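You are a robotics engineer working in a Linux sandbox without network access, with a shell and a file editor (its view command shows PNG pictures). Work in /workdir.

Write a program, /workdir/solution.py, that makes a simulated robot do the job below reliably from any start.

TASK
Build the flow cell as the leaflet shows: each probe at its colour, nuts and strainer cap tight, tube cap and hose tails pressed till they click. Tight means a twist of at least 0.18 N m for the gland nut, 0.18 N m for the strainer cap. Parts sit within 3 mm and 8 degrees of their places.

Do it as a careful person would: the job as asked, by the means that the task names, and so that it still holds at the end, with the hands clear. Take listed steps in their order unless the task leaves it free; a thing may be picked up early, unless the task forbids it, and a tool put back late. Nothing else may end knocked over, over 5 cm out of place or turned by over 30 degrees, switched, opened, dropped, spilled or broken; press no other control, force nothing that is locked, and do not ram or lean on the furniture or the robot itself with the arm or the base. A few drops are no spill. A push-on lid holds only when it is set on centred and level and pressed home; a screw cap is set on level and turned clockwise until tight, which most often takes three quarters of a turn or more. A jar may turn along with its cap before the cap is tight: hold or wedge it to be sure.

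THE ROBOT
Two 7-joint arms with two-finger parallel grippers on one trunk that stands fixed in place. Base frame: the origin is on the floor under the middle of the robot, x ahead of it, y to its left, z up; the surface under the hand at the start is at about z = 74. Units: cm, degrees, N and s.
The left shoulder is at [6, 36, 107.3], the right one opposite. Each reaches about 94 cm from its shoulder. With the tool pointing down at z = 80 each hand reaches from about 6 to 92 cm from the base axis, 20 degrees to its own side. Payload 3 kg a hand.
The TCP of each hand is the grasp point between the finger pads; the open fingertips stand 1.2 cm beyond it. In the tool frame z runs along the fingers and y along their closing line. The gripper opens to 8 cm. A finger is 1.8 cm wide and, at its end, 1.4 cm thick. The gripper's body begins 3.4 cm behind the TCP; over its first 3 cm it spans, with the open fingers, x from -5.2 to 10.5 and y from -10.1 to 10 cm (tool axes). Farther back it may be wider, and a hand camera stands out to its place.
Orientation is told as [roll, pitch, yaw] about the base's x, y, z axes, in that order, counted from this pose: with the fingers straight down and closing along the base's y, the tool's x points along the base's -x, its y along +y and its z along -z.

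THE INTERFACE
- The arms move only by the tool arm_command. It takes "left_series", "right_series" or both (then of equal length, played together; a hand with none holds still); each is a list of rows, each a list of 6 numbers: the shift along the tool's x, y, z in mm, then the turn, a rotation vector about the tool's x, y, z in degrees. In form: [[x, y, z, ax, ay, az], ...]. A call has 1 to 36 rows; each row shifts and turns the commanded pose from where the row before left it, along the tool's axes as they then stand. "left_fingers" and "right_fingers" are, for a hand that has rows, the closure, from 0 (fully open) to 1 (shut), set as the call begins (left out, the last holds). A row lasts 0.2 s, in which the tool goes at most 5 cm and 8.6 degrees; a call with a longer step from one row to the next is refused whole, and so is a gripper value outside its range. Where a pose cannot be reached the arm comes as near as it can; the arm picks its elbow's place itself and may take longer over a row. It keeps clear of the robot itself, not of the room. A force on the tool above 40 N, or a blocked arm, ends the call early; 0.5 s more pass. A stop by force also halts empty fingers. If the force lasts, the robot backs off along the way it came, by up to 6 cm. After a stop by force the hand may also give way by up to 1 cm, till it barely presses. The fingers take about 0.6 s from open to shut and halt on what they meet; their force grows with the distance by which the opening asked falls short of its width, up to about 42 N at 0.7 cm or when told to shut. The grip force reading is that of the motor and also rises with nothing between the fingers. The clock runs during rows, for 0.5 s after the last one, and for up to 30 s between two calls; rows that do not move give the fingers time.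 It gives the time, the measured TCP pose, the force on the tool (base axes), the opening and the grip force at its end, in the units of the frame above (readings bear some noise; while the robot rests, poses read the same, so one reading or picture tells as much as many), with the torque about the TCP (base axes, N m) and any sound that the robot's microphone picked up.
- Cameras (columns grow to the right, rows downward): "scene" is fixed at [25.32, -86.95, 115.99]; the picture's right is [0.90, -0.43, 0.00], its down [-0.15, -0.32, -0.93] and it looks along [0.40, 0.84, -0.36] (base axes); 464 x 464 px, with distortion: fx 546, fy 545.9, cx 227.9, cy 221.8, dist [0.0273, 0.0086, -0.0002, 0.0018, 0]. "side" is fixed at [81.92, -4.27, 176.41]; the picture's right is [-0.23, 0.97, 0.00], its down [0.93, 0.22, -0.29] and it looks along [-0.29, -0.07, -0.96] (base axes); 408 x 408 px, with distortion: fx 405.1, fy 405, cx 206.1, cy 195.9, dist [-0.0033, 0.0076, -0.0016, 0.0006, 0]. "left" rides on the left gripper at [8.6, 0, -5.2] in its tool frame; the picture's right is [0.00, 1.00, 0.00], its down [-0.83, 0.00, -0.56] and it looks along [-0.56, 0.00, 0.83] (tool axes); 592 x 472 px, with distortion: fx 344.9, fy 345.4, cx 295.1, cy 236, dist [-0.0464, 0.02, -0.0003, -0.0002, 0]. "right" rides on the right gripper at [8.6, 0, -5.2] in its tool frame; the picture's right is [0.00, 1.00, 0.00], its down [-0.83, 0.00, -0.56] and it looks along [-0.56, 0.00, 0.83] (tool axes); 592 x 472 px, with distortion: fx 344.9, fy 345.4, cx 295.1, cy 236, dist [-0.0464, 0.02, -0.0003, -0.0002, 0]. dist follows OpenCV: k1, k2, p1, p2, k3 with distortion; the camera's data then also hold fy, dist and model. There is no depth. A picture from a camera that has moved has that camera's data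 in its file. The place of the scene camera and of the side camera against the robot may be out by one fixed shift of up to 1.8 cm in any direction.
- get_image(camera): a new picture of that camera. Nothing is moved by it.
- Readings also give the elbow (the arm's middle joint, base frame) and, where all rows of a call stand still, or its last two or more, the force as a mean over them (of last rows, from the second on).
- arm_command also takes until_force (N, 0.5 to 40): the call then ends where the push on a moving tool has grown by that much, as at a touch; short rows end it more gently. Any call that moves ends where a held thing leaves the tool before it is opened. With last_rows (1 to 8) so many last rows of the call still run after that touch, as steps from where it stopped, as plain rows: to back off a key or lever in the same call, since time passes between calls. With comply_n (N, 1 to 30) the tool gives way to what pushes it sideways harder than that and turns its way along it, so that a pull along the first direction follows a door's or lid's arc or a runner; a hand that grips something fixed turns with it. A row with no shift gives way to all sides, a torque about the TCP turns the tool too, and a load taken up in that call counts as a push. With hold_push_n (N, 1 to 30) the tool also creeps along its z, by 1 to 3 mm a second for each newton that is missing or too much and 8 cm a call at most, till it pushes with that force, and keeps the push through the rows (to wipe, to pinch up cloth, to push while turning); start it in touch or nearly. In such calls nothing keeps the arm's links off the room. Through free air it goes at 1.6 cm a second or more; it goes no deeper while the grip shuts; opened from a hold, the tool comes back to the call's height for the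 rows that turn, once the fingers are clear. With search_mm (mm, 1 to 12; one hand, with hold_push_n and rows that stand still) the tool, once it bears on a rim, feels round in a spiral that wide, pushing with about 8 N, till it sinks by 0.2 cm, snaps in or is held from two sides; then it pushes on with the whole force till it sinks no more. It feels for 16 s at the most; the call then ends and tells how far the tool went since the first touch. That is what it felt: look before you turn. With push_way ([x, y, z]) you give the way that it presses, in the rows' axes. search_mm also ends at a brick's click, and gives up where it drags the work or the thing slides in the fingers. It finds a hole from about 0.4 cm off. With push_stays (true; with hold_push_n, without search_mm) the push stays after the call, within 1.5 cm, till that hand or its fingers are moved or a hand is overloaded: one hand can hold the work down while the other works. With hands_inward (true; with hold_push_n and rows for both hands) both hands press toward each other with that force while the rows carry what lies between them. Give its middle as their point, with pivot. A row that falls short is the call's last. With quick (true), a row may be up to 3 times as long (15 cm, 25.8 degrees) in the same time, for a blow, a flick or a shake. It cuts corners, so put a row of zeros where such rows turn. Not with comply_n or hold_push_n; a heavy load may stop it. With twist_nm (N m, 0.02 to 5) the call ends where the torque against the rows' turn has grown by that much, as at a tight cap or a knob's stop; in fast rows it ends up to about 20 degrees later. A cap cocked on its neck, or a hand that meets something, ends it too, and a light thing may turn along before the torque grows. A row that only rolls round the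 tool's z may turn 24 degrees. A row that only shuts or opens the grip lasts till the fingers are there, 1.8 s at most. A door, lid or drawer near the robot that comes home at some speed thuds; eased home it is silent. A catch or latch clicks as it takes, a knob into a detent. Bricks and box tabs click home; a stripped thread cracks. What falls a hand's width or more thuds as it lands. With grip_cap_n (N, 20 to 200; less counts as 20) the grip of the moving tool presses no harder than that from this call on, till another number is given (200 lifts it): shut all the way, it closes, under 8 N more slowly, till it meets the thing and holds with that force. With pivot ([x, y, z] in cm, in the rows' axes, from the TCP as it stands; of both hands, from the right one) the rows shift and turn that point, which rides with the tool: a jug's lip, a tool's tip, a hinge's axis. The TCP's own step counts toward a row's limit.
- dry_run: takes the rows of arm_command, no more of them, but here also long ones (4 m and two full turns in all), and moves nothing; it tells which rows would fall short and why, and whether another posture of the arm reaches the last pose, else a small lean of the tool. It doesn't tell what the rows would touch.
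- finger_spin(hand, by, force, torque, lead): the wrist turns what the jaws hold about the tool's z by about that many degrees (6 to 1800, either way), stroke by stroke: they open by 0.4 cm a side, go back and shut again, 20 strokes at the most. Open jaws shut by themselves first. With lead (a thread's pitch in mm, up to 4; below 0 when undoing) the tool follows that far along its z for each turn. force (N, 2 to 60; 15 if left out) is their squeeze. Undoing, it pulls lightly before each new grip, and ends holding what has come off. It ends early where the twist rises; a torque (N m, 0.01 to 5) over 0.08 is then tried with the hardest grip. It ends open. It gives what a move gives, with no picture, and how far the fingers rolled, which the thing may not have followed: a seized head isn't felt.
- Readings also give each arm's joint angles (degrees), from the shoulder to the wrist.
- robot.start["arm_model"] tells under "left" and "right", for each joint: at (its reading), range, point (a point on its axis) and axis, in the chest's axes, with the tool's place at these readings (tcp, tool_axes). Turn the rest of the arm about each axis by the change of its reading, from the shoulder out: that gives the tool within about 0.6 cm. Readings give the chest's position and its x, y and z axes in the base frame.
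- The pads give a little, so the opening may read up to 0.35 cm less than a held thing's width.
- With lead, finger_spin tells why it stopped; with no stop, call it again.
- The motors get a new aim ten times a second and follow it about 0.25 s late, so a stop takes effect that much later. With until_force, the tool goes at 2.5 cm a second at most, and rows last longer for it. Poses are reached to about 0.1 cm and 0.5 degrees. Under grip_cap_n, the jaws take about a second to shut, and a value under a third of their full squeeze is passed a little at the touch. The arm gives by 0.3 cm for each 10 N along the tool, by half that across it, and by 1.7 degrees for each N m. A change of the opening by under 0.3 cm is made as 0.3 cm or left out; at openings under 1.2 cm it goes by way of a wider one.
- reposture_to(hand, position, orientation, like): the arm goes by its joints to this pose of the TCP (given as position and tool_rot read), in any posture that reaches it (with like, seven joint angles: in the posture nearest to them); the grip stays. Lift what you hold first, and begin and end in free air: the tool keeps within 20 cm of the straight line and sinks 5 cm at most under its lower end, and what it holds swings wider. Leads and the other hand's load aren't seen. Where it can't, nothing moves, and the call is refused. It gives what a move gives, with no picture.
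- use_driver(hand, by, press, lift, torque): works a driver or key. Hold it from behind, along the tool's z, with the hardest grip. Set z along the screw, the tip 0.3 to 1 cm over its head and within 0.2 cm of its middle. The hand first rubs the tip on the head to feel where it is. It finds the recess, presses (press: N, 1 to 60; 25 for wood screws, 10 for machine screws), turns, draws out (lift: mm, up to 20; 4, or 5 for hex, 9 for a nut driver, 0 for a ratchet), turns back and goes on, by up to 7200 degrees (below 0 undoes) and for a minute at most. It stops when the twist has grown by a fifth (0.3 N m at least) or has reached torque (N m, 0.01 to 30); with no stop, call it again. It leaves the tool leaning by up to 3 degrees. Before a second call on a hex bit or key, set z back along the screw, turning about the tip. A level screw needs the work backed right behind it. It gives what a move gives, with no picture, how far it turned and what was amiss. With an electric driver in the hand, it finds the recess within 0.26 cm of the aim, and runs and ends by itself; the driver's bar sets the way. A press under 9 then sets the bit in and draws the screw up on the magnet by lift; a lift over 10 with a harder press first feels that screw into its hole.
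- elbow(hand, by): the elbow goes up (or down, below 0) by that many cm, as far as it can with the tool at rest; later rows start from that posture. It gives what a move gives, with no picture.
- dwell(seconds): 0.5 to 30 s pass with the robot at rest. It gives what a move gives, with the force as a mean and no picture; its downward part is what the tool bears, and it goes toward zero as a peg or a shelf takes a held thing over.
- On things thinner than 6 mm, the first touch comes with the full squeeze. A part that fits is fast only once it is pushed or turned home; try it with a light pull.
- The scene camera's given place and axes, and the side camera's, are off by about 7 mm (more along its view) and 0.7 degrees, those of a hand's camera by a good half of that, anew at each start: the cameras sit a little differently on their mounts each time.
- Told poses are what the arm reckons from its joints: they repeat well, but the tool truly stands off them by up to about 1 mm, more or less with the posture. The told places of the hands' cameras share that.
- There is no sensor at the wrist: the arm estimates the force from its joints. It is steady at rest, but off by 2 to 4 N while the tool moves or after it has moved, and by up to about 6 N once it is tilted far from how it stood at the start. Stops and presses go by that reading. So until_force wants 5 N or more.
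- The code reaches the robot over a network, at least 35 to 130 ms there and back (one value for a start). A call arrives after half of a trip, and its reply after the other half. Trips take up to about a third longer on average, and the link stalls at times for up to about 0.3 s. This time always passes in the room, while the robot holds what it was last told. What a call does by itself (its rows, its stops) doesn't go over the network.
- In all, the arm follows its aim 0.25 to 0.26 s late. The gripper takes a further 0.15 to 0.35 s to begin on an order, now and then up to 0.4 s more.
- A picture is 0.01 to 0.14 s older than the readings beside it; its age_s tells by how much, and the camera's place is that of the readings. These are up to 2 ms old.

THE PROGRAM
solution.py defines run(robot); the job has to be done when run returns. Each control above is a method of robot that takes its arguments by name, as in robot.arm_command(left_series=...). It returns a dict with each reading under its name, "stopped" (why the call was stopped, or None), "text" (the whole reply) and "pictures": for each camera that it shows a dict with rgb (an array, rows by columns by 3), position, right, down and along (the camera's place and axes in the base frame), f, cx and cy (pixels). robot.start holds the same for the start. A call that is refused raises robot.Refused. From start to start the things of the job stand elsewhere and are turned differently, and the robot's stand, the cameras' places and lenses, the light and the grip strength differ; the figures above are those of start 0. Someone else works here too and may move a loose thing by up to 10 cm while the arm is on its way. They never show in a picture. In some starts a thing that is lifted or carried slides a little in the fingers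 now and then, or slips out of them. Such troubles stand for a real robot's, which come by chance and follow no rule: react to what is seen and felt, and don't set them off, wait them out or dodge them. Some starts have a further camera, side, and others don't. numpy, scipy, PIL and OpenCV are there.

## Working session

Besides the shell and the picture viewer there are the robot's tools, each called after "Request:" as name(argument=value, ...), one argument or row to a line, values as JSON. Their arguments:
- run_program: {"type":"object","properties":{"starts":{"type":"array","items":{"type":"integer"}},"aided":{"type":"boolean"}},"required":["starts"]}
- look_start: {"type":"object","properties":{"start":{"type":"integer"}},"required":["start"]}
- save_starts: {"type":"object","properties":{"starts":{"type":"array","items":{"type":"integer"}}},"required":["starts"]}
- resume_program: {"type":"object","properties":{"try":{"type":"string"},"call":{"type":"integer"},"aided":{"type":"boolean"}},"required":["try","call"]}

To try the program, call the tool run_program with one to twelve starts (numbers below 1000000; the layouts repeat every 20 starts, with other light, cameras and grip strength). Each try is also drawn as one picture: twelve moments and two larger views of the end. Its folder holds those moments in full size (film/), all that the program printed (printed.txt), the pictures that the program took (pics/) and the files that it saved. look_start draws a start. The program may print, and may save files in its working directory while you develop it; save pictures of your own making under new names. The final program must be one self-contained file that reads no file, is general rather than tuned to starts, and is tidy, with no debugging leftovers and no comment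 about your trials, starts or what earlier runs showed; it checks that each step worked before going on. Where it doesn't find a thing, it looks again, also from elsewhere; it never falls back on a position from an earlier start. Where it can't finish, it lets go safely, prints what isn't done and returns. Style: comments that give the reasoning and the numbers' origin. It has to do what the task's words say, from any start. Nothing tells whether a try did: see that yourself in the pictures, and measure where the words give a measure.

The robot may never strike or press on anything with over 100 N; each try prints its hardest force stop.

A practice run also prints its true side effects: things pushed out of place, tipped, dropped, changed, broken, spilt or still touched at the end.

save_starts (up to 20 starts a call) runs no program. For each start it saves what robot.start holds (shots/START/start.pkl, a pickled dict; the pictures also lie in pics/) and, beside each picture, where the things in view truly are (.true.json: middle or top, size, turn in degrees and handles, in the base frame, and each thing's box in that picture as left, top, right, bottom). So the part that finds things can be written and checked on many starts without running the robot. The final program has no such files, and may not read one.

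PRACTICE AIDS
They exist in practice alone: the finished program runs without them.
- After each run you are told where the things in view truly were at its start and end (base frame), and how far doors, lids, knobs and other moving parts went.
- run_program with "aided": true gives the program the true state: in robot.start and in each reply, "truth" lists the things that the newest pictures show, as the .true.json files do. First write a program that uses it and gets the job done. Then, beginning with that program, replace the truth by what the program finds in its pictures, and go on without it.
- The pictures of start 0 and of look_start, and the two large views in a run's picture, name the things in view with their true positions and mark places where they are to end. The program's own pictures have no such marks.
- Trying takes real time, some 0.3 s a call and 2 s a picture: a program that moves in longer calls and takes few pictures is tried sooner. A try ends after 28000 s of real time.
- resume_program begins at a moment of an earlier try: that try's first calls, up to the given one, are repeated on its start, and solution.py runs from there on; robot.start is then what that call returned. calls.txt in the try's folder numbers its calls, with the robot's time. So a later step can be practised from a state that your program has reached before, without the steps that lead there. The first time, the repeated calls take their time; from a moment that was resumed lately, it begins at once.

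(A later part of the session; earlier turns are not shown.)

```bash
cd /workdir && cat src/30_bench.py src/40_parts.py
```

```text
# ------------------------------------------------- block, trays and leaflet

# The block's frame: x runs toward the OUT end, z is the base frame's.
PLATE = np.array([14.48, 5.98, 75.48])
BAR = (-14.1, -1.4, PLATE[2]), (14.1, 3.4, 78.5)
# Middle of each opening's rim, its bore's radius and its outer radius.
PORTS = {
    "strainer": ((-12, 1, 79.6), 0.95, 1.35), "sight": ((12, 1, 78.78), 1.05, 1.35),
    0: ((-6, 1, 79.8), 0.89, 1.25), 1: ((0, 1, 79.8), 0.89, 1.25), 2: ((6, 1, 79.8), 0.89, 1.25),
    "in": ((-12, -4, 77.2), 0.53, 0.98), "out": ((12, -4, 77.2), 0.53, 0.98),
}
BLOCK_LEVELS = (PLATE[2], 77.2, 78.5, 79.8)     # on which a fallen part may come to lie
LABELS = [np.array([x, -0.855, 78.5]) for x in (-6, 0, 6)]


@lru_cache(None)
def block_edges(step):
    """Edges of the block, and for each the way in which its face falls off, if any."""
    bar = joined(rectangle(np.array([0, 1, 78.5]), 14.1, 2.4, 1, step))
    plate = joined(rectangle(PLATE[2] * Z, *PLATE[:2], -1, step))
    marks = [side for label in LABELS for side in rectangle(label, 1.795, 0.445, -1, step)]
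    for x in (-8.8, 8.8):
        marks += rectangle(np.array([x, -4, PLATE[2]]), 1.205, 0.555, 1, step)
    marks = joined(marks + [ring(centre, bore, -1, step / 2) for centre, bore, _ in PORTS.values()])
    return (*joined([bar, plate, marks]), np.vstack([-bar[2], plate[2], 0 * marks[2]]))


def block_outline(eye, step=0.5):
    points, tangents, brighter, falls = block_edges(step)
    # An edge above a wall that faces the eye has too little contrast.
    keep = ((eye - points) * falls).sum(1) <= 0
    keep &= box_entry(eye, points, *BAR) > 0.995
    for (x, y, top), _, outer in PORTS.values():
        keep &= drum_entry(eye - (x, y, 0), points - (x, y, 0), TABLE, top, outer) > 0.995
    return [("light", points[keep], edge_normals(eye, points, tangents, brighter)[keep])]


def find_block(views):
    """(x, y, yaw) of the block, anywhere on the bench between the trays."""
    return search_bench(views, lambda eye: block_outline(eye, 1.5), (46, 78), (-26, 26), (-180, 177))


def label_colours(views, block):
    """The colour of the label at each of the three probe ports."""
    names = ("blue", "yellow", "red")
    votes = np.zeros((3, 3))
    for view in views:
        for port, label in enumerate(LABELS):
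            colour = view.colour(moved(block, label + grid(spaced(-1.6, 1.6, 0.2), (-0.3, 0.3), [0])))
            if colour is not None:
                votes[port] += [MARKS[name] @ colour / colour.mean() for name in names]
    order = max(permutations(range(3)), key=lambda order: votes[range(3), order].sum())
    return [names[k] for k in order]


def pad_outline(eye, gap):
    """The borders of the black finger pads, in the tool frame."""
    pieces = []
    for side in (1, -1):
        inner, face, heel = (side * (gap / 2 + y) for y in (0.2, 0.94, 0.8))
        pieces += [straight((0.92, face, -0.55), (0.92, face, 0.87), side * Y, 0.1),
                   straight((0.92, inner, 0.92), (0.92, face, 0.92), Z, 0.1),
                   straight((-0.65, heel, -0.65), (0.82, heel, -0.65), side * Y, 0.1),
                   straight((-0.75, inner, -0.65), (-0.75, heel, -0.65), -X, 0.1)]
    points, tangents, brighter = joined(pieces)
    return [("light", points, edge_normals(eye, points, tangents, brighter))]


def calibrate(views, block):
    """The camera's true mount, and the fit of the block (x, y, yaw, z) that goes with it.

    Seen from several sides the block fixes the mount's tilt and its place across the tool;
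    the finger pads tie the camera to the very fingers that will hold the parts. The mount
    is off by millimetres, which is up to 25 pixels at the pads: hence the wide first rounds.
    """
    def mount(v):
        return TOLD_MOUNT @ frame(v[4:7], turn(v[7:10]))

    blocks = [(view, block_outline, lambda v, t=view.tool: inverse(t @ mount(v)) @ flat(*v[:4]), True)
              for view in views]
    pads = [(view, lambda eye, gap=view.gap: pad_outline(eye, gap), lambda v: inverse(mount(v)), False)
            for view in views]
    leeway = [2, 2, 3, 0.1, 0.5, 0.5, 0.5, 0.7, 0.7, 0.7]
    fit = fit_edges(blocks, [*block, 0, 0, 0, 0, 0, 0, 0], leeway, (14, 12, 10, 8, 6, 4, 3))
    fit = fit_edges(blocks + pads, fit.values, leeway, (12, 9, 6, 4, 3, 2, 2))
    return mount(fit.values), fit


def spot_block(cameras):
    """The block's rough place, from a list of pictures for each camera that is not calibrated yet.

    Such cameras may disagree by over 1 cm. So each picture proposes a place by itself,
    and the one is taken that suits them all best once their mounts are set free.
    """
    guesses = [find_block([view]).values for views in cameras for view in views]
    fits = max(([calibrate(views, guess)[1] for views in cameras] for guess in guesses),
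               key=lambda fits: sum(fit.evidence for fit in fits))
    return max(fits, key=lambda fit: fit.evidence).values[:3]


# A tray's frame lies in its middle; holders are (x, y, top, bore, outer radius).
TRAY = np.array([10.25, 11.75, 75.1])
TRAY_FLOOR = 74.5
HOLDERS = {
    "left": [(6.6, y, 76.4, 0.7, 1.0) for y in (-7, 0, 7)],
    "right": [(6.6, 0, 76.0, 1.08, 1.35), (-6.6, 7, 75.5, 0.55, 0.85),
              (-6.6, 0, 75.5, 0.55, 0.85), (-6.6, -7, 74.9, 0.63, 0.9)],
}


def tray_outline(eye, side):
    """The dark tray against the table: the foot of its near walls, the rim of its far ones."""
    points, tangents, brighter = joined(rectangle(0 * Z, *TRAY[:2], -1, 1.0))
    points[:, 2] = np.where(((eye - points) * brighter).sum(1) > 0, TABLE + 0.2, TRAY[2] - 0.1)
    rings = [ring((x, y, top), bore, -1) for x, y, top, bore, _ in HOLDERS[side] if x < 0]
    points, tangents, brighter = joined([(points, tangents, brighter), *rings])
    return [("light", points, edge_normals(eye, points, tangents, brighter))]


def find_tray(views, side):
    return search_bench(views, lambda eye: tray_outline(eye, side), (48, 76),
                        sorted(SIDE[side] * np.array([10, 55])), (-30, 30))


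# The leaflet leans back; its frame lies in the middle of its lower edge, x away from the robot.
LEAFLET_HALF = 21.0
LEAFLET_UP = 29.7 * np.array([np.cos(np.radians(60)), 0, np.sin(np.radians(60))])
LEAFLET = np.array([(0, k * LEAFLET_HALF, TABLE + 0.55) + up * LEAFLET_UP for k in (1, -1) for up in (0, 1)])


def leaflet_outline(eye):
    left, left_top, right, right_top = LEAFLET
    points, tangents, brighter = joined([
        straight(left, right, LEAFLET_UP, 1.0), straight(left, left_top, -Y, 1.0),
        straight(right, right_top, Y, 1.0)])
    return [("light", points, edge_normals(eye, points, tangents, brighter))]


def find_leaflet(views):
    return search_bench(views, leaflet_outline, (70, 94), (-26, 26), (-24, 24))


# ------------------------------------------------------------------- parts

@dataclass(frozen=True)
class Kind:
    """A round part. Heights count from its foot, which is the end that goes in first."""
    name: str
    mark: str
    drums: tuple          # (from, to, radius, mark) of each cylinder that it is made of
    bores: tuple          # radii of the openings in its foot and its top
    tips: float           # how far down it the fingertips may go, so that it can still be seated
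    across: float = 0.0   # where it is held crosswise, so that the other hand can take its top
    alike: bool = False   # whether its ends are alike

    @property
    def length(self):
        return max(drum[1] for drum in self.drums)

    @property
    def radius(self):
        return max(drum[2] for drum in self.drums)

    @property
    def stubby(self):
        """Stubby parts stand safely on either end."""
        return self.length < 3.5 * self.radius

    def outline(self, eye):
        """Its silhouette, and the opening that faces the eye."""
        groups = {}
        for low, high, radius, mark in self.drums:
            pieces = [ring(height * Z, radius, 1, 0.2) for height in (low, high)]
            aside = np.degrees(np.arccos(min(1, radius / max(norm(eye[:2]), 1e-6))))
            for out in (turn(Z, bearing(eye) + aside)[:, 0], turn(Z, bearing(eye) - aside)[:, 0]):
                pieces.append(straight(radius * out + low * Z, radius * out + high * Z, -out, 0.2))
            groups.setdefault(mark, []).extend(pieces)
        outline = []
        for mark, pieces in groups.items():
            points, tangents, inward = joined(pieces)
            normals = edge_normals(eye, points, tangents, inward)
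            # On the silhouette, the mark is seen just to one side of the point and not to the other.
            own = np.array([drum[3] == mark for drum in self.drums] + [False])
            sides = [own[self.first_drum(eye, points + k * 0.03 * normals)] for k in (1, -1)]
            keep = sides[0] != sides[1]
            if mark:
                outline.append((mark, points[keep], (normals * np.where(sides[0], 1, -1)[:, None])[keep]))
        for height, bore, out in zip((0, self.length), self.bores, (-Z, Z)):
            if bore and angle_between(eye - height * Z, out) < 72:
                points, tangents, brighter = ring(height * Z, bore, -1, 0.2)
                outline.append(("light", points, edge_normals(eye, points, tangents, brighter)))
        return outline

    def first_drum(self, eye, points):
        """Which drum the sight line through each point meets first; -1 for none."""
        entries = np.array([drum_entry(eye, points, *drum[:3]) for drum in self.drums])
        return np.where(np.isfinite(entries.min(0)), entries.argmin(0), -1)

    def skin(self, mark=None, swell=0.0, step=0.3):
        """Points all over it, or over the drums with this mark."""
        return np.vstack([ring(height * Z, radius + swell, 1, step)[0]
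                          for low, high, radius, drum_mark in self.drums if mark in (None, drum_mark)
                          for height in spaced(low - swell, high + swell, step)])


def probe(colour):
    """A black shaft with a steel band, then a flange and a body in its colour, then a steel plug."""
    shaft = (0, 0.2, 0.42, "dark"), (0.2, 0.45, 0.6, "dark"), (0.45, 0.95, 0.6, ""), (0.95, 4.3, 0.6, "dark")
    head = (4.3, 4.55, 1.0, colour), (4.55, 8.2, 0.75, colour), (8.2, 8.9, 0.5, "")
    return Kind(colour + " probe", colour, shaft + head, (0, 0), 5.8, 3.0)


SEAL = Kind("seal", "orange", ((0, 1.6, 0.85, "orange"),), (0.66, 0.66), 0.77, alike=True)
PROBES = {colour: probe(colour) for colour in ("blue", "yellow", "red")}
NUT = Kind("nut", "dark", ((0, 2.6, 1.6, "dark"),), (1.3, 0.82), 1.45)
SCREEN = Kind("screen", "either", ((0, 5.4, 0.9, "either"),), (0.73, 0.73), 4.0, 2.3, alike=True)
CAP = Kind("strainer cap", "green", ((0, 3.07, 1.7, "green"), (3.07, 3.2, 1.57, "green")), (1.42, 0), 2.1)
TUBE = Kind("sight tube", "cyan",
            ((0, 0.15, 0.85, "either"), (0.15, 2.6, 1.0, "either"), (2.6, 9.6, 1.0, "cyan")), (0, 0), 7.3, 4.8)
FLOAT = Kind("float", "purple", ((0, 1.8, 0.45, "purple"), (0.12, 1.68, 0.55, "purple")), (0, 0), 0.85, alike=True)
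LID = Kind("tube cap", "light", ((0, 1.38, 1.35, "light"), (1.38, 1.5, 1.23, "light")), (1.03, 0), 0.35)
TAIL = Kind("hose tail", "brass",
            ((0, 1.15, 0.5, "brass"), (1.15, 2.3, 0.9, "brass"), (2.3, 4.4, 0.45, "brass")), (0, 0), 2.6, 1.45)
DELICATE = (SEAL, SCREEN, FLOAT)     # gripped with the least force
KINDS = (*PROBES.values(), SEAL, CAP, FLOAT, TAIL, TUBE, NUT, LID, SCREEN)


@dataclass(eq=False)
class Part:
    kind: Kind
    pose: np.ndarray
    fit: Fit = None
    sunk: float = -1.0    # below this height on it, it is hidden inside a port

    @property
    def axis(self):
        return self.pose[:3, 2]

    def at(self, height):
        return self.pose[:3, 3] + height * self.axis

    @property
    def middle(self):
        return self.at(self.kind.length / 2)

    @property
    def upright(self):
        return self.axis[2] > 0.9

    @property
    def lying(self):
        return abs(self.axis[2]) < 0.9

    def skin(self, *args):
        points = self.kind.skin(*args)
        return moved(self.pose, points[points[:, 2] > self.sunk])

    def outline(self, eye):
        return [(mark, points[points[:, 2] > self.sunk], normals[points[:, 2] > self.sunk])
                for mark, points, normals in self.kind.outline(eye)]

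    def placed(self, pose, fit=None):
        return Part(self.kind, pose, fit, self.sunk)

    def carried(self, by):
        return self.placed(by @ self.pose, self.fit)

    def reversed(self):
        return self.placed(along(self.at(self.kind.length), -self.axis), self.fit)


def refit(views, part, leeway, spans, pivot=None):
    """The part fitted anew; leeway is for shifts (base axes) and tilts about a height on it."""
    pivot = part.kind.length / 2 if pivot is None else pivot
    level = along(part.at(pivot), part.axis)

    def pose_of(v):
        return shifted(level, v[:3]) @ frame(axes=turn((v[3], v[4], 0))) @ frame(-pivot * Z)

    fit = fit_pose(views, part.outline, pose_of, np.zeros(5), leeway, spans)
    return part.placed(pose_of(fit.values), fit)


def overlap(views, part):
    """How well a coloured part's silhouette and the patch of its colour agree, from 0 to 1.

    Edges alone can be matched by a wrong pose. Colour that lies over 0.6 cm outside is not
    counted, as it may be a neighbour's; nor is a margin of one pixel, nor an opening.
    """
    kind, agreeing, wrong = part.kind, 0, 0
    if kind.mark not in SATURATION or kind is TUBE:
        return 1.0
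    for view in views:
        inner, outer, ignored = (np.zeros_like(view.free) for _ in range(3))
        for low, high, radius, mark in kind.drums:
            if high > part.sunk:
                ends = [max(low, part.sunk), high]
                view.paint(inner if mark == kind.mark else ignored, moved(part.pose, rims(ends, radius)), 1)
                view.paint(outer, moved(part.pose, rims(np.add(ends, (-0.6, 0.6)), radius + 0.6)), 1)
        for height, bore, out in zip((0, kind.length), kind.bores, (-1, 1)):
            if bore and (view.eye - part.at(height)) @ part.axis * out > 0:
                view.paint(ignored, moved(part.pose, rims([height], bore)), 1)
        ignored |= cv2.morphologyEx(inner, cv2.MORPH_GRADIENT, np.ones((3, 3), np.uint8))
        tint = view.tinted(kind.mark) * (outer > ignored)
        agreeing += np.sum(tint[inner > 0] > 0)
        wrong += np.sum(tint[inner > 0] < 0) + np.sum(tint[inner == 0] > 0)
    return agreeing / max(agreeing + wrong, 1)


def merit(views, part):
    """What speaks for a fitted pose. The glints on a hose tail make false edges, so its colour counts too."""
    return part.fit.evidence - (2 * part.fit.seen * (1 - overlap(views, part)) if part.kind is TAIL else 0)


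def plainest(views, parts):
    """The first of these fitted poses, unless a later one is clearly better."""
    best = parts[0]
    for other in parts[1:]:
        if merit(views, other) > merit(views, best) + 0.1 * best.fit.seen:
            best = other
    return best


def looks_right(view, part):
    """Whether the part's own colour shows where it should; None if that is out of view."""
    kind = part.kind
    own, around = part.skin(kind.mark, -0.2), [ring(part.middle, kind.radius + 1.5, 1)[0]]
    low, high = (0, 0.75) if kind is NUT else (1.05, 9)
    # The screen is as grey as the bench: upright it shows a black bore, lying a bright ridge.
    if kind is SCREEN and part.lying:
        own = np.array([part.at(height) for height in spaced(0.8, 4.6, 0.2)])
        aside = 0.85 * unit(np.cross(part.axis, part.middle - view.eye))
        around, low = [own + aside, own - aside], 1.12
    elif kind is SCREEN:
        own, low, high = ring(part.middle + kind.length / 2 * Z, 0.35, 1)[0], 0, 0.55
    own, *around = (view.colour(points) for points in (own, *around))
    if own is None or any(colour is None for colour in around):
        return None
    tint = own / (own.mean() + 3) - own.mean() / (own.mean() + 3)
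    if kind.mark in SATURATION:
        nearest = max(SATURATION, key=lambda mark: MARKS[mark] @ tint)
        return nearest == kind.mark and 0.5 < norm(tint) / SATURATION[kind.mark] < 2
    return (norm(tint) < (0.09 if low else 0.25)
            and all(low < own.mean() / colour.mean() < high for colour in around))


def plausible(views, part):
    votes = {view: vote for view in views if (vote := looks_right(view, part)) is not None}
    right = [view for view in votes if votes[view]]
    return part.fit.share > 0.42 and len(right) >= max(1, len(votes) / 2) and overlap(right, part) > 0.5


def rest_axes(kind):
    """The ways in which a part can rest: upright, upside down, or lying in any direction."""
    headings = np.arange(0, 180 if kind.alike and kind.stubby else 360, 20 if kind.stubby else 10)
    return [Z, *[-Z] * (kind.stubby and not kind.alike), *(turn(Z, h)[:, 0] for h in headings)]


def best_rest(views, kind, floor_at, middle_for):
    """The resting pose that best explains the pictures; middle_for(axis) says where to try."""
    shifts = grid(spaced(-1.5, 1.5, 0.15), spaced(-1.5, 1.5, 0.15), [0])
    scores, tried = [], []
    for axis in rest_axes(kind):
        pose = along(middle_for(axis) - kind.length / 2 * axis, axis)
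        swept = sweep(views, kind.outline, pose, shifts, 0.11)
        scores.append(swept.max())
        tried.append(Part(kind, shifted(pose, shifts[swept.argmax()])))
    # Lying poses that differ by over 40 degrees are tried, and the best also end for end.
    axes = np.array([part.axis for part in tried])
    scores = np.where(abs(axes[:, 2]) < 0.5, scores, -np.inf)
    opposed = np.where(axes @ axes[scores.argmax()] < -0.7, scores, -np.inf)
    lying = peaks(scores, axes, 3, 0.7) + peaks(opposed, axes, 1, 1)
    fitted = []
    for part in (part for k, part in enumerate(tried) if k in lying or not part.lying):
        for _ in range(2):
            lowest = part.middle[2] - (kind.radius if part.lying else kind.length / 2)
            part = Part(kind, raised(part.pose, floor_at(part.middle) - lowest))
            leeway = (0.3, 0.3, 0.25, 2 if kind.stubby else 9, 9) if part.lying else (0.3, 0.3, 0.1, 1, 1)
            part = refit(views, part, leeway, (5, 3, 2))
        fitted.append(part)
    return max((part for part in fitted if plausible(views, part)), key=lambda part: merit(views, part), default=None)


def telltales(view, kind):
    """Masks of what could belong to such a part, each with the height on it of the patch's middle."""
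    scale = view.scale
    smooth = cv2.GaussianBlur(view.rgb, (0, 0), 2.2 if kind is TUBE else 1.1)
    light = smooth.mean(2)

    def opened(image, width):
        disc = cv2.getStructuringElement(cv2.MORPH_ELLIPSE, (max(2, int(width * scale)),) * 2)
        return cv2.morphologyEx(np.float32(image), cv2.MORPH_OPEN, disc)

    if kind.mark in SATURATION:
        amount = smooth @ MARKS[kind.mark]
        mask = ((amount > 0.5 * SATURATION[kind.mark] * (light + 6))
                & (amount > 0.96 * np.linalg.norm(smooth - light[..., None], axis=2)))
        heights = [height for drum in kind.drums if drum[3] == kind.mark for height in drum[:2]]
        return [(opened(mask, 0.6 if kind is TUBE else 0.2), (min(heights) + max(heights)) / 2)]
    # Grey parts are told by their contrast to the median over some 10 cm round them.
    small = np.clip(cv2.resize(light, None, fx=0.25, fy=0.25), 0, 255).astype(np.uint8)
    ground = cv2.resize(cv2.medianBlur(small, int(scale * 1.3) * 2 + 1), view.size)
    if kind is SCREEN:
        return [(opened(light < 0.5 * ground, 0.5), kind.length),
                (opened(light > 1.2 * opened(light, 1.8), 0.5), kind.length / 2)]
    mask = opened(light < 0.7 * ground, 1.5) if kind is NUT else opened(light > 1.1 * ground, 1.0)
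    return [(mask, kind.length / 2)]


def patch_middles(view, mask):
    _, _, stats, middles = cv2.connectedComponentsWithStats(np.uint8(mask))
    areas = stats[1:, cv2.CC_STAT_AREA] / view.scale ** 2
    return [middles[1 + k] for k in np.argsort(-areas) if 0.25 < areas[k] < 60]


def showing(views, place):
    """The three nearest views of a place; from beyond 50 cm the parts are too small."""
    near = [view for view in views if view.sees(place[None])[0] and norm(view.eye - place) < 50]
    return sorted(near, key=lambda view: norm(view.eye - place))[:3]


def find_parts(views, wanted, bench, known=(), on_block=False):
    """Loose parts other than the known ones; wanted tells how many of each kind there can be."""
    areas = {view: bench.open_area(view, on_block) for view in views}
    found = []

    def explain(part):
        for view, area in areas.items():
            view.paint(area, part.skin(None, 0.15), 0)

    def rest_under(view, pixel, kind, height):
        def middle_for(axis, level):
            above = {1: height, -1: kind.length - height}.get(round(axis[2]), kind.radius)
            floor = level or bench.floor_at(view.at_height(pixel, TABLE + 0.3 + above))
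            return view.at_height(pixel, floor + above) + (kind.length / 2 - height) * axis

        # On the block, the line of sight may meet any of its levels.
        levels = [level for level in BLOCK_LEVELS if on_block and any(
            abs(bench.floor_at(middle_for(axis, level)) - level) < 0.3 for axis in (X, -X, Y, -Y, Z))]
        near = showing(views, middle_for(Z, None)) or [view]
        rests = (best_rest(near, kind, bench.floor_at, partial(middle_for, level=level)) for level in (None, *levels))
        return max(filter(None, rests), key=lambda part: merit(near, part), default=None)

    for part in known:
        explain(part)
    for kind in (kind for kind in KINDS if wanted.get(kind)):
        candidates = []
        masks = [(view, *telltale) for view in views for telltale in telltales(view, kind)]
        for view, mask, height in sorted(masks, key=lambda entry: -entry[2]):
            if sum(part.fit.share > 0.6 and part.upright for part in candidates) >= wanted[kind]:
                break
            tried = []
            # Patches are taken anew after each find, so that touching parts come apart.
            while fresh := [pixel for pixel in patch_middles(view, mask * areas[view])
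                            if all(norm(pixel - old) > 6 for old in tried)
                            and bench.covers(view.at_height(pixel, TABLE + 1))]:
                tried.append(fresh[0])
                if part := rest_under(view, fresh[0], kind, height):
                    candidates.append(part)
                    explain(part)
        kept = []
        for part in sorted(candidates, key=lambda part: -part.fit.evidence):
            if all(norm(part.middle - other.middle) > 0.7 * (kind.radius + other.kind.radius)
                   for other in (*known, *found, *kept)):
                kept.append(part)
        found += kept[:wanted[kind]]
    return found
```

```bash
cd /workdir && cat src/45_close.py src/50_map.py src/60_arm.py
```

```text
def relocate(views, part, floor_at):
    """A loose part measured from close by, or None if it is no longer there."""
    kind, shifts = part.kind, grid(spaced(-1.2, 1.2, 0.1), spaced(-1.2, 1.2, 0.1), [0])
    tried = []
    for heading in (0, -10, 10, -20, 20) if part.lying else (0,):
        turned = part.carried(frame(part.middle, turn(Z, heading)) @ frame(-part.middle))
        scores = sweep(views, part.outline, turned.pose, shifts, 0.08)
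        tried.append((scores.max(), turned.carried(frame(shifts[scores.argmax()]))))
    leeway = (0.3, 0.3, 0.12, 4, 4) if part.lying else (0.3, 0.3, 0.05, 1, 1)
    again = refit(views, max(tried, key=lambda pair: pair[0])[1], leeway, (6, 4, 3, 2))
    found = [again] if plausible(views, again) else []

    def middle_for(axis):
        return np.append(part.middle[:2], floor_at(part.middle) + (kind.length / 2 if axis[2] else kind.radius))

    # From afar, the way in which a part lies may have been mistaken.
    if part.lying or not found or overlap(views, again) < 0.9:
        found += filter(None, [best_rest(views, kind, floor_at, middle_for)])
    return plainest(views, found) if found else None


def refit_held(view, held):
    """A part measured in the fingers, in the tool frame; as it was, if the picture does not show it well.

    The pads leave it free only to slide and to swing in their own plane. A slide along the
    line of sight hardly shows in one picture, so it is taken to slide the way it hangs.
    """
    kind, down = held.kind, -view.tool[2, :3]
    pivot = held.at(np.clip((0.5 * Z - held.at(0)) @ held.axis, 0, kind.length))
    # The pads shade the part's sides, so edges within 0.25 of them are left out.
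    narrow = copy(view)
    narrow.gap -= 0.5
    narrow.set_mount(view.mount)

    def slid(part, v):
        shift = v[0] * down + v[1] * np.cross(Y, down) + v[2] * Y
        return view.tool @ frame(pivot + shift, turn(Y, v[3])) @ frame(-pivot) @ part.pose

    def outline(eye):
        # Against the bench the white cap may be the darker of the two.
        return [("either" if kind is LID else mark, *edge) for mark, *edge in held.outline(eye)]

    def fitted(part, swing, slide):
        leeway = (0.3, 0.02, 0.02, 1) if kind.stubby else (0.3, 0.03 + 0.1 * abs(held.axis[0]), 0.02, 3)
        fit = fit_pose([narrow], outline, partial(slid, part), (slide, 0, 0, swing), leeway, (6, 4, 3, 2))
        return part.placed(slid(part, fit.values), fit)

    def likely(part, swings, count):
        slides = spaced(-0.8, 2.0, 0.05)
        places = grid(swings, slides)
        scores = np.hstack([sweep([narrow], outline, slid(part, (0, 0, 0, swing)), -slides[:, None] * Z, 0.06)
                            for swing in swings])
        return [fitted(part, *places[k]) for k in peaks(scores, places * (0.03, 1), count, 0.4)]

    best = plainest([view], [fitted(held, 0, 0), *likely(held, [0], 2)])
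    # A swing shows only faintly: it takes a bright colour to tell it, and a clearly better match.
    if kind in (SEAL, TAIL) and (agreement := overlap([view], best)) < 0.93:
        swung = [part for way in ((held, held.reversed()) if kind is TAIL else (held,))
                 for part in likely(way, spaced(-45, 45, 15 if kind.stubby else 5), 6)
                 if part.fit.share > 0.35 and overlap([view], part) > max(0.85, agreement + 0.06)]
        best = max(swung, key=partial(merit, [view]), default=best)
    return best.carried(inverse(view.tool)) if best.fit.share > 0.35 and overlap([view], best) > 0.7 else held


def find_in_port(views, part, depth):
    """A part at its place in a port, or up to depth above it; None if it is not there."""
    shifts = grid([0], [0], spaced(-0.2, depth, 0.1))
    scores = sweep(views, part.outline, part.pose, shifts, 0.08)
    fits = [refit(views, part.placed(raised(part.pose, rise)), (0.04, 0.04, 0.3, 1.5, 1.5), (6, 4, 3, 2))
            for rise in (0, shifts[scores.argmax(), 2])]
    # A hose tail that lies across its socket has edges much like those of one that stands in it.
    fits = [fit for fit in fits if plausible(views, fit) and (fit.kind is not TAIL or overlap(views, fit) > 0.85)]
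    return max(fits, key=partial(merit, views), default=None)


def refit_block(views, block, near):
    """The block fitted to its edges within 9 cm of a place on it, where the camera errs alike."""
    def outline(eye):
        (mark, points, normals), = block_outline(eye, 0.3)
        keep = np.linalg.norm(points - near, axis=1) < 9
        return [(mark, points[keep], normals[keep])]

    def pose_of(v):
        return block @ frame(near) @ flat(*v) @ frame(-np.array(near))

    fit = fit_pose(views, outline, pose_of, np.zeros(3), (0.3, 0.3, 0.4), (10, 6, 4, 3, 2))
    return pose_of(fit.values), fit


# ------------------------------------------------------- what is on the bench

def corners(low, high):
    return grid(*zip(low, high)).astype(float)


def prism(pose, x, y, half_x, half_y, top, radius=0.0):
    """An obstacle: a rounded rectangle, solid from its top down.

    A hand that is clear of such shapes can always rise straight up and come straight down.
    """
    return (*moved(pose, (x, y, 0))[:2], *pose[:2, 0], half_x, half_y, radius, top)


def part_prisms(part):
    level, steep = norm(part.axis[:2]), abs(part.axis[2])
    prisms = []
    for low, high, radius, _ in part.kind.drums:
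        pose = flat(*part.at((low + high) / 2)[:2], bearing(part.axis))
        half, top = level * (high - low) / 2, max(part.at(low)[2], part.at(high)[2]) + level * radius
        prisms.append(prism(pose, 0, 0, half, 0, top, radius) if steep > 0.7
                      else prism(pose, 0, 0, half + steep * radius, radius, top))
    return prisms


def distances(points, prisms):
    """How far each point lies beside each prism."""
    x, y, cos, sin, half_x, half_y, radius, _ = prisms.T
    x, y = points[:, :1] - x, points[:, 1:2] - y
    return np.maximum(np.hypot(np.maximum(abs(x * cos + y * sin) - half_x, 0),
                               np.maximum(abs(y * cos - x * sin) - half_y, 0)) - radius, 0)


def room(points, margins, prisms):
    """The least clearance of the points, in units of their margins (sideways, upward)."""
    middle = points.mean(0, keepdims=True)
    prisms = prisms[(distances(middle, prisms)[0] < np.linalg.norm((points - middle)[:, :2], axis=1).max() + 3)
                    & (prisms[:, -1] > points[:, 2].min() - 1.5)]
    above = np.maximum(points[:, 2:] - prisms[:, -1], 0)
    return float(np.hypot(distances(points, prisms) / margins[0], above / margins[1]).min(initial=3.0))


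@dataclass
class Bench:
    block: np.ndarray = None
    leaflet: np.ndarray = None
    trays: dict = field(default_factory=dict)
    loose: list = field(default_factory=list)
    fitted: dict = field(default_factory=dict)     # the part in each seat

    @staticmethod
    def covers(point):
        return 36 < point[0] < 92 and abs(point[1]) < 72

    def floor_at(self, point):
        """The height of whatever a part would rest on here."""
        x, y, _ = moved(inverse(self.block), point)
        for (*centre, top), _, outer in PORTS.values():
            if norm(np.subtract(centre, (x, y))) < outer + 0.4:
                return top
        if abs(x) < PLATE[0] and abs(y) < PLATE[1]:
            return BAR[1][2] if BAR[0][1] < y < BAR[1][1] else PLATE[2]
        on_tray = any((abs(moved(inverse(tray), point)[:2]) < TRAY[:2]).all() for tray in self.trays.values())
        return TRAY_FLOOR if on_tray else TABLE

    def open_area(self, view, on_block=False):
        """Where a picture can show a loose part: the leaflet and the labels have parts' colours."""
        area = view.free.copy()
        behind = LEAFLET[[1, 3]] * (1, 1, 0) + TABLE * Z
        view.paint(area, moved(self.leaflet, np.vstack([LEAFLET, behind])), 0)
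        if not on_block:
            view.paint(area, moved(self.block, corners((*-PLATE[:2], TABLE), PLATE)), 0)
            view.paint(area, moved(self.block, corners(BAR[0], (*BAR[1][:2], 79.8))), 0)
        for part in self.fitted.values():
            view.paint(area, part.skin(None, 0.2), 0)
        return area

    def move_block(self, pose):
        self.fitted = {seat: part.carried(pose @ inverse(self.block)) for seat, part in self.fitted.items()}
        self.block = pose

    def forget(self, part):
        same = [other for other in self.loose if other.kind is part.kind]
        self.loose.remove(min(same, key=lambda other: norm(other.middle - part.middle)))

    def obstacles(self):
        prisms = [prism(np.eye(4), 0, 0, 200, 200, TABLE)]
        if self.block is not None:
            prisms += [prism(self.block, 0, 0, *PLATE), prism(self.block, 0, 1, 14.1, 2.4, BAR[1][2])]
            prisms += [prism(self.block, x, y, 0, 0, top, outer) for (x, y, top), _, outer in PORTS.values()]
        if self.leaflet is not None:
            # A stair of ten steps covers the slope; a ledge holds the leaflet's foot.
            for up in np.arange(10)[:, None] / 10 * LEAFLET_UP:
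                prisms.append(prism(self.leaflet, up[0] + 8, 0, 8, LEAFLET_HALF + 0.5,
                                    LEAFLET[0, 2] + up[2] + LEAFLET_UP[2] / 10))
            prisms.append(prism(self.leaflet, 0, 0, 1.5, LEAFLET_HALF + 0.5, TABLE + 1))
        for side, tray in self.trays.items():
            prisms.append(prism(tray, 0, 0, *TRAY[:2], TRAY_FLOOR))
            for k in (1, -1):
                prisms += [prism(tray, k * (TRAY[0] - 0.15), 0, 0.15, *TRAY[1:]),
                           prism(tray, 0, k * (TRAY[1] - 0.15), TRAY[0], 0.15, TRAY[2])]
            prisms += [prism(tray, x, y, 0, 0, top, outer) for x, y, top, _, outer in HOLDERS[side]]
        for part in (*self.loose, *self.fitted.values()):
            prisms += part_prisms(part)
        return np.float32(prisms)


# ------------------------------------------------------------ hands and arms

CARRY = 87.3          # whatever travels stays above this: the finished cell is 86 high
GIVE = 0.015          # cm by which the arm yields sideways to a newton
# An arm waits far enough out that joint 2 is well off zero; there, joints 1 and 3 would line up.
HOME, HOME_JOINTS = np.array([63, 57, 98]), [-20, 15, 0, 113, 0, 52, -20]


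@lru_cache(4096)
def tool_axes(yaw, lean):
    """The fingers always close along a level line. A positive lean raises the camera's side."""
    return turn(Z, yaw) @ turn(Y, lean) @ FINGERS_DOWN


def yaw_and_lean(tool):
    return np.degrees([np.arctan2(-tool[0, 1], tool[1, 1]), np.arctan2(tool[2, 0], -tool[2, 2])])


def overhang(lean):
    """How far the lowest corner of a finger (1.2 long, 1.8 wide) is below the TCP."""
    return 1.2 * np.cos(np.radians(lean)) + 0.9 * abs(np.sin(np.radians(lean)))


def shell(low, high, step):
    """Points on the faces of a box."""
    points = grid(*(spaced(a, b, step) for a, b in zip(low, high)))
    return points[((points == low) | (points == high)).any(1)]


def hand_body():
    """The hand without its fingers, in the tool frame; the housing thickens toward the wrist."""
    housing = shell((-2.1, -10.2, -10), (2.1, 10.2, -3.4), 1.05)
    housing[:, 0] *= 1 + 0.08 * (-3.4 - housing[:, 2])
    wrist = [ring(z * Z, 4.6, 1, 1.5)[0] for z in spaced(-26, -10, 2)]
    return np.vstack([housing, *wrist,
                      shell((-5.2, -1.6, -8), (-2.7, 1.6, -4), 0.8),        # box opposite the camera
                      shell((7.5, -1.7, -8), (10.9, 1.7, -4.6), 0.85),      # camera
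                      shell((2.5, -1.2, -9.5), (7.5, 1.2, -7.3), 1.2)])     # its strut


HAND_BODY = hand_body()
WRIST_BALL = 6.5 * unit(shell((-1, -1, -1), (1, 1, 1), 0.4))


@lru_cache(64)
def finger_points(gap):
    """A finger is 1.45 thick at its tip and 3 at its root."""
    finger = shell((-0.9, 0, -3.3), (0.9, 1.45, 1.2), 0.45)
    finger[:, 1] = gap / 2 + finger[:, 1] * (1 + 0.24 * (1.2 - finger[:, 2]))
    return np.vstack([finger, finger * (1, -1, 1)])


def endwise(held):
    """Whether the pads bear on a held part's ends; otherwise they bear on its sides."""
    return abs(held.axis[1]) > 0.7


def contact(held, margin=0.0):
    """The width of a held part between the pads, and the length along which they touch it."""
    if endwise(held):
        return held.kind.length, 2 * held.kind.drums[0][2]
    heights = np.arange(0.025, held.kind.length, 0.05)
    x, _, z = (held.at(0) + heights[:, None] * held.axis).T
    heights = heights[(abs(x) < 0.9 + margin) & (z > -0.65 - margin) & (z < 1.2 + margin)]
    radii = np.array([max(radius for low, high, radius, _ in held.kind.drums if low <= height <= high)
                      for height in heights] + [0])
    return 2 * radii.max(), 0.05 * np.sum(radii[:-1] == radii.max())


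def viewpoint(point, distance, yaw, lean):
    """The tool pose that has a point at this distance, a little above the picture's middle."""
    axes = tool_axes(yaw, lean)
    return frame(point - axes @ moved(TOLD_MOUNT, distance * unit((0, -0.1, 1))), axes)


class Arm:
    """One arm: its readings, its motions and its camera."""

    def __init__(self, robot, name, readings):
        self.robot, self.name, self.side, self.readings = robot, name, SIDE[name], readings
        self.shoulder = np.array([6, 36 * self.side, 107.3])
        self.home = frame(HOME * (1, self.side, 1), tool_axes(0, 0))
        self.mount = TOLD_MOUNT
        self.offset = np.zeros(3)    # makes both arms agree on where the block is
        self.bias = np.zeros(3)      # of the position reading against the camera's exact place
        self.aim = self.pose         # the commanded pose, to which all rows are added
        self.held = None             # the part in the fingers, in the tool frame
        self.held_gap = 0.0
        self.setbacks = 0            # how many steps have failed since it was gripped
        self.heard = ""
        self.mishaps = []            # poses in which something went wrong
        self.wound_up = False        # a joint has run into its limit

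    def read(self, what):
        return np.array(self.readings[f"{self.name}_{what}"], float)

    @property
    def pose(self):
        axes = Rotation.from_euler("xyz", self.read("tool_rot"), degrees=True).as_matrix() @ FINGERS_DOWN
        return frame(self.read("position") - self.bias + self.offset, axes)

    @property
    def gap(self):
        return float(self.read("finger_gap"))

    @property
    def parked(self):
        return norm((self.aim - self.home)[:3, 3]) < 2

    def posture(self, tool):
        """With the elbow up: the wrist centre, its distance from the shoulder, its roll and its bend.

        From arm_model: upper arm 32.7, forearm 39.3; the wrist centre lies 20.7 behind the TCP
        and 8.8 to the side of the tool's axis from which the forearm comes.
        """
        pointing = tool[:3, 2]
        hub = wrist = tool[:3, 3] - 20.7 * pointing
        for _ in range(3):
            span = norm(wrist - self.shoulder)
            line = (wrist - self.shoulder) / span
            droop = np.arccos(min(1, (39.3 ** 2 + span ** 2 - 32.7 ** 2) / (2 * 39.3 * span)))
            forearm = np.cos(droop) * line - np.sin(droop) * unit(Z - line[2] * line)
            out = unit(forearm - (forearm @ pointing) * pointing)
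            wrist = hub - 8.8 * out
        roll = np.degrees(np.arctan2(-out @ tool[:3, 1], -out @ tool[:3, 0]))
        bend = angle_between(forearm, pointing) * np.sign(out[:2] @ line[:2])
        return wrist, norm(wrist - self.shoulder), wrapped(self.side * roll + 45) - 45, bend

    def strain(self, tool):
        """What a pose costs the arm; infinite if it, or the way down to it, is out of reach.

        The arm is straight at 72; joint 7 rolls from -209 to 119; a nearly straight wrist
        makes the joints whirl; and the other hand waits beyond y = 30. A pose like one
        that has failed costs more, so that the next attempt is made another way.
        """
        cost = 1.5 * sum(norm((tool - pose)[:2, 3]) < 3 and norm((tool - pose)[:3, :3]) < 0.8
                         for pose in self.mishaps)
        for pose in (tool, raised(tool, max(0, 95 - tool[2, 3]))):
            _, span, roll, bend = self.posture(pose)
            if span > 70.7 or bend < 14 or not -195 < roll < 105 or self.side * pose[1, 3] < -30:
                return np.inf
            cost += max(0, span - 66) / 8 + max(0, 30 - bend) / 24 + abs(roll + 20) / 400
        return cost + 0.5 * self.parked

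    def within_reach(self, tool):
        """The pose, drawn toward the shoulder as far as need be."""
        while self.posture(tool)[1] > 70.7:
            tool = shifted(tool, unit((self.shoulder - tool[:3, 3]) * (1, 1, 0)))
        return tool

    def in_passing(self, tool):
        """A pose on the way, set more upright where the wrist would be nearly straight."""
        yaw, lean = yaw_and_lean(tool)
        while self.posture(tool)[3] < 40 and abs(lean) > 3:
            lean *= 0.85
            tool = frame(tool[:3, 3], tool_axes(yaw, lean))
        return self.within_reach(tool)

    def unwrapped_yaw(self, tool):
        """The tool's yaw counted so that going from one to another keeps joint 7 in its range."""
        yaw = yaw_and_lean(tool)[0]
        about = bearing(tool[:3, 3] - self.shoulder) + self.side * self.posture(tool)[2]
        return about + wrapped(yaw - about)

    def send(self, rows, gap=None, **options):
        """Plays rows; returns why they were stopped, if they were."""
        if gap is not None:
            options[f"{self.name}_fingers"] = float(np.clip(1 - gap / 8, 0, 1))
        for first in range(0, len(rows), 36):
            series = np.array(rows[first:first + 36], float).tolist()
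            reply = self.robot.arm_command(**{f"{self.name}_series": series}, **options)
            self.readings.update(reply)
            self.heard += str(reply.get("heard", ""))
            stopped = reply["stopped"] or ("out of reach" if "out of reach" in reply["text"] else None)
            if stopped:
                self.aim = self.pose
                break
        if self.held and self.gap < self.held_gap - 0.45:
            name, self.held = self.held.kind.name, None
            raise Failed(f"the {name} slipped out of the {self.name} hand", near=self.aim[:3, 3])
        return stopped

    def follow(self, poses, step=4.6, still=0, **options):
        rows = []
        for pose in poses:
            shift = pose[:3, 3] - self.aim[:3, 3]
            spin = Rotation.from_matrix(self.aim[:3, :3].T @ pose[:3, :3]).as_rotvec(degrees=True)
            count = int(max(norm(shift) / step, norm(spin) / 8.5)) + 1
            rows += [[*(10 * shift / count @ self.aim[:3, :3] @ turn(spin, k / count)), *spin / count]
                     for k in range(count)]
            self.aim = pose
        return self.send(rows + [[0] * 6] * still, **options)

    def go(self, *poses, **options):
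        """A move through free air."""
        stopped = self.follow(poses, **options)
        if stopped == "out of reach":
            stopped = self.follow(poses[-1:], **options)
        if stopped == "out of reach":
            self.wound_up = True
            self.mishaps.append(poses[-1])
            raise Failed(f"the {self.name} hand does not reach its pose")
        if stopped:
            self.follow([], still=2)     # time for emptied fingers to shut, so that a slip shows
            raise Failed(f"the {self.name} hand was stopped on its way ({stopped})", near=self.aim[:3, 3])

    def lifted(self, tool, prisms):
        """The pose raised until the hand and its load are above all things and clear of the leaflet."""
        points = [HAND_BODY, finger_points(2.0)] + ([self.held.skin()] if self.held else [])
        points = moved(tool, np.vstack(points))
        rise = max(0, CARRY - points[:, 2].min())
        while room(points + rise * Z, (1.5, 1.0), prisms) < 1:
            rise += 1
        return raised(tool, rise)

    def travel(self, goal, prisms, **options):
        """Straight up, over, and straight down; a goal close by is approached directly."""
        if self.wound_up:
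            self.park(prisms)
        ends = [(*self.lifted(pose, prisms)[:3, 3], self.unwrapped_yaw(pose), yaw_and_lean(pose)[1])
                for pose in (self.aim, goal)]
        change = np.subtract(*ends)
        if norm(goal[:2, 3] - self.aim[:2, 3]) > 2 or norm(change[3:]) > 12:
            count = int(max(norm(change[:3]) / 4.2, norm(change[3:]) / 8.3)) + 2
            way = [self.lifted(frame(point[:3], tool_axes(*point[3:])), prisms)
                   for point in np.linspace(*ends, count)]
            way[1:-1] = [self.lifted(self.in_passing(pose), prisms) for pose in way[1:-1]]
            if way[0][2, 3] > self.aim[2, 3] + 0.3:
                self.go(way[0])
            if way[-1][2, 3] < goal[2, 3] + 0.3:
                return self.go(*way[1:-1], goal, **options)
            self.go(*way[1:], gap=options.get("gap"))
        return self.go(goal, **options)

    def park(self, prisms):
        """Goes home, and there puts the elbow back up: the reach is reckoned for that posture."""
        if self.parked and not self.wound_up:
            return
        self.wound_up = False
        try:
            self.travel(self.home, prisms)
        except Failed:
            if not self.wound_up:
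                raise
            # A move by the joints may sink 5 on its way.
            self.follow([raised(self.lifted(self.aim, prisms), 6)])
        if self.wound_up or abs(self.read("joint angles") - HOME_JOINTS).max() > 35:
            self.wound_up = False
            try:
                reply = self.robot.reposture_to(hand=self.name, position=self.home[:3, 3].tolist(),
                                                orientation=[0, 0, 0], like=HOME_JOINTS)
            except self.robot.Refused:
                reply = self.robot.elbow(hand=self.name, by=10)
            self.readings.update(reply)
            self.aim = self.pose

    def look(self):
        """A picture. Its camera's place has no noise, so it also tells where the tool really is."""
        picture = self.robot.get_image(camera=self.name)["pictures"][self.name]
        view = View(picture, self.mount, self.gap, self.offset)
        self.bias = self.bias + 0.3 * (self.pose - view.tool)[:3, 3]
        self.aim = view.tool
        return view

    def grip(self, held):
        """Shuts the fingers; the opening tells whether the part is between them."""
        width = contact(held)[0]
        self.follow([], still=1, gap=0, grip_cap_n=20 if held.kind in DELICATE else 200)
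        if self.gap > width + 0.2:
            self.follow([], still=3)
        # The pads give by up to 0.35.
        if not width - 0.35 < self.gap < width + 0.2:
            message = f"the fingers shut to {self.gap:.1f} cm, but the {held.kind.name} is {width:.1f} wide"
            self.release(max(width, self.gap) + 0.7)
            raise Failed(message, near=self.aim[:3, 3])
        self.held, self.held_gap, self.setbacks = held, self.gap, 0

    def release(self, gap):
        self.held = None
        self.follow([], still=1, gap=gap)

    def lower(self, goal, step, force=8):
        """A guarded move; returns how far short of the goal a touch ended it."""
        self.follow([goal], step, until_force=force)
        return norm((self.aim - goal)[:3, 3])

    def feel_in(self):
        """Lets a part that bears on a rim feel its way into the opening."""
        self.follow([], still=3, hold_push_n=10, search_mm=3, push_way=(-self.aim[2, :3]).tolist())
        self.aim = self.pose

    def press(self):
        """Pushes down, some 4 N more at each step, until it clicks or nears the 40 N limit.

        The arm bends outward under the load. That would jam the part, so each step also
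        gives way to the sideways force.
        """
        unloaded = self.read("ft_force")
        for _ in range(16):
            force = self.read("ft_force") - unloaded
            if self.clicked or force[2] > 33:
                break
            if self.follow([shifted(self.aim, GIVE * force * (1, 1, 0) - 0.2 * Z)], still=1):
                break
        self.follow([self.pose], still=1)

    @property
    def clicked(self):
        return "snap" in self.heard or "click" in self.heard

    def roll(self, degrees, step=24, lead=0.0, **options):
        """Rolls the tool, clockwise if positive, and advances it by lead for each turn."""
        count = int(abs(degrees) / step) + 1
        advance = lead * degrees / 360
        self.aim = self.aim @ frame(advance * Z, turn(Z, degrees))
        return self.send([[0, 0, 10 * advance / count, 0, 0, degrees / count]] * count, **options)
```

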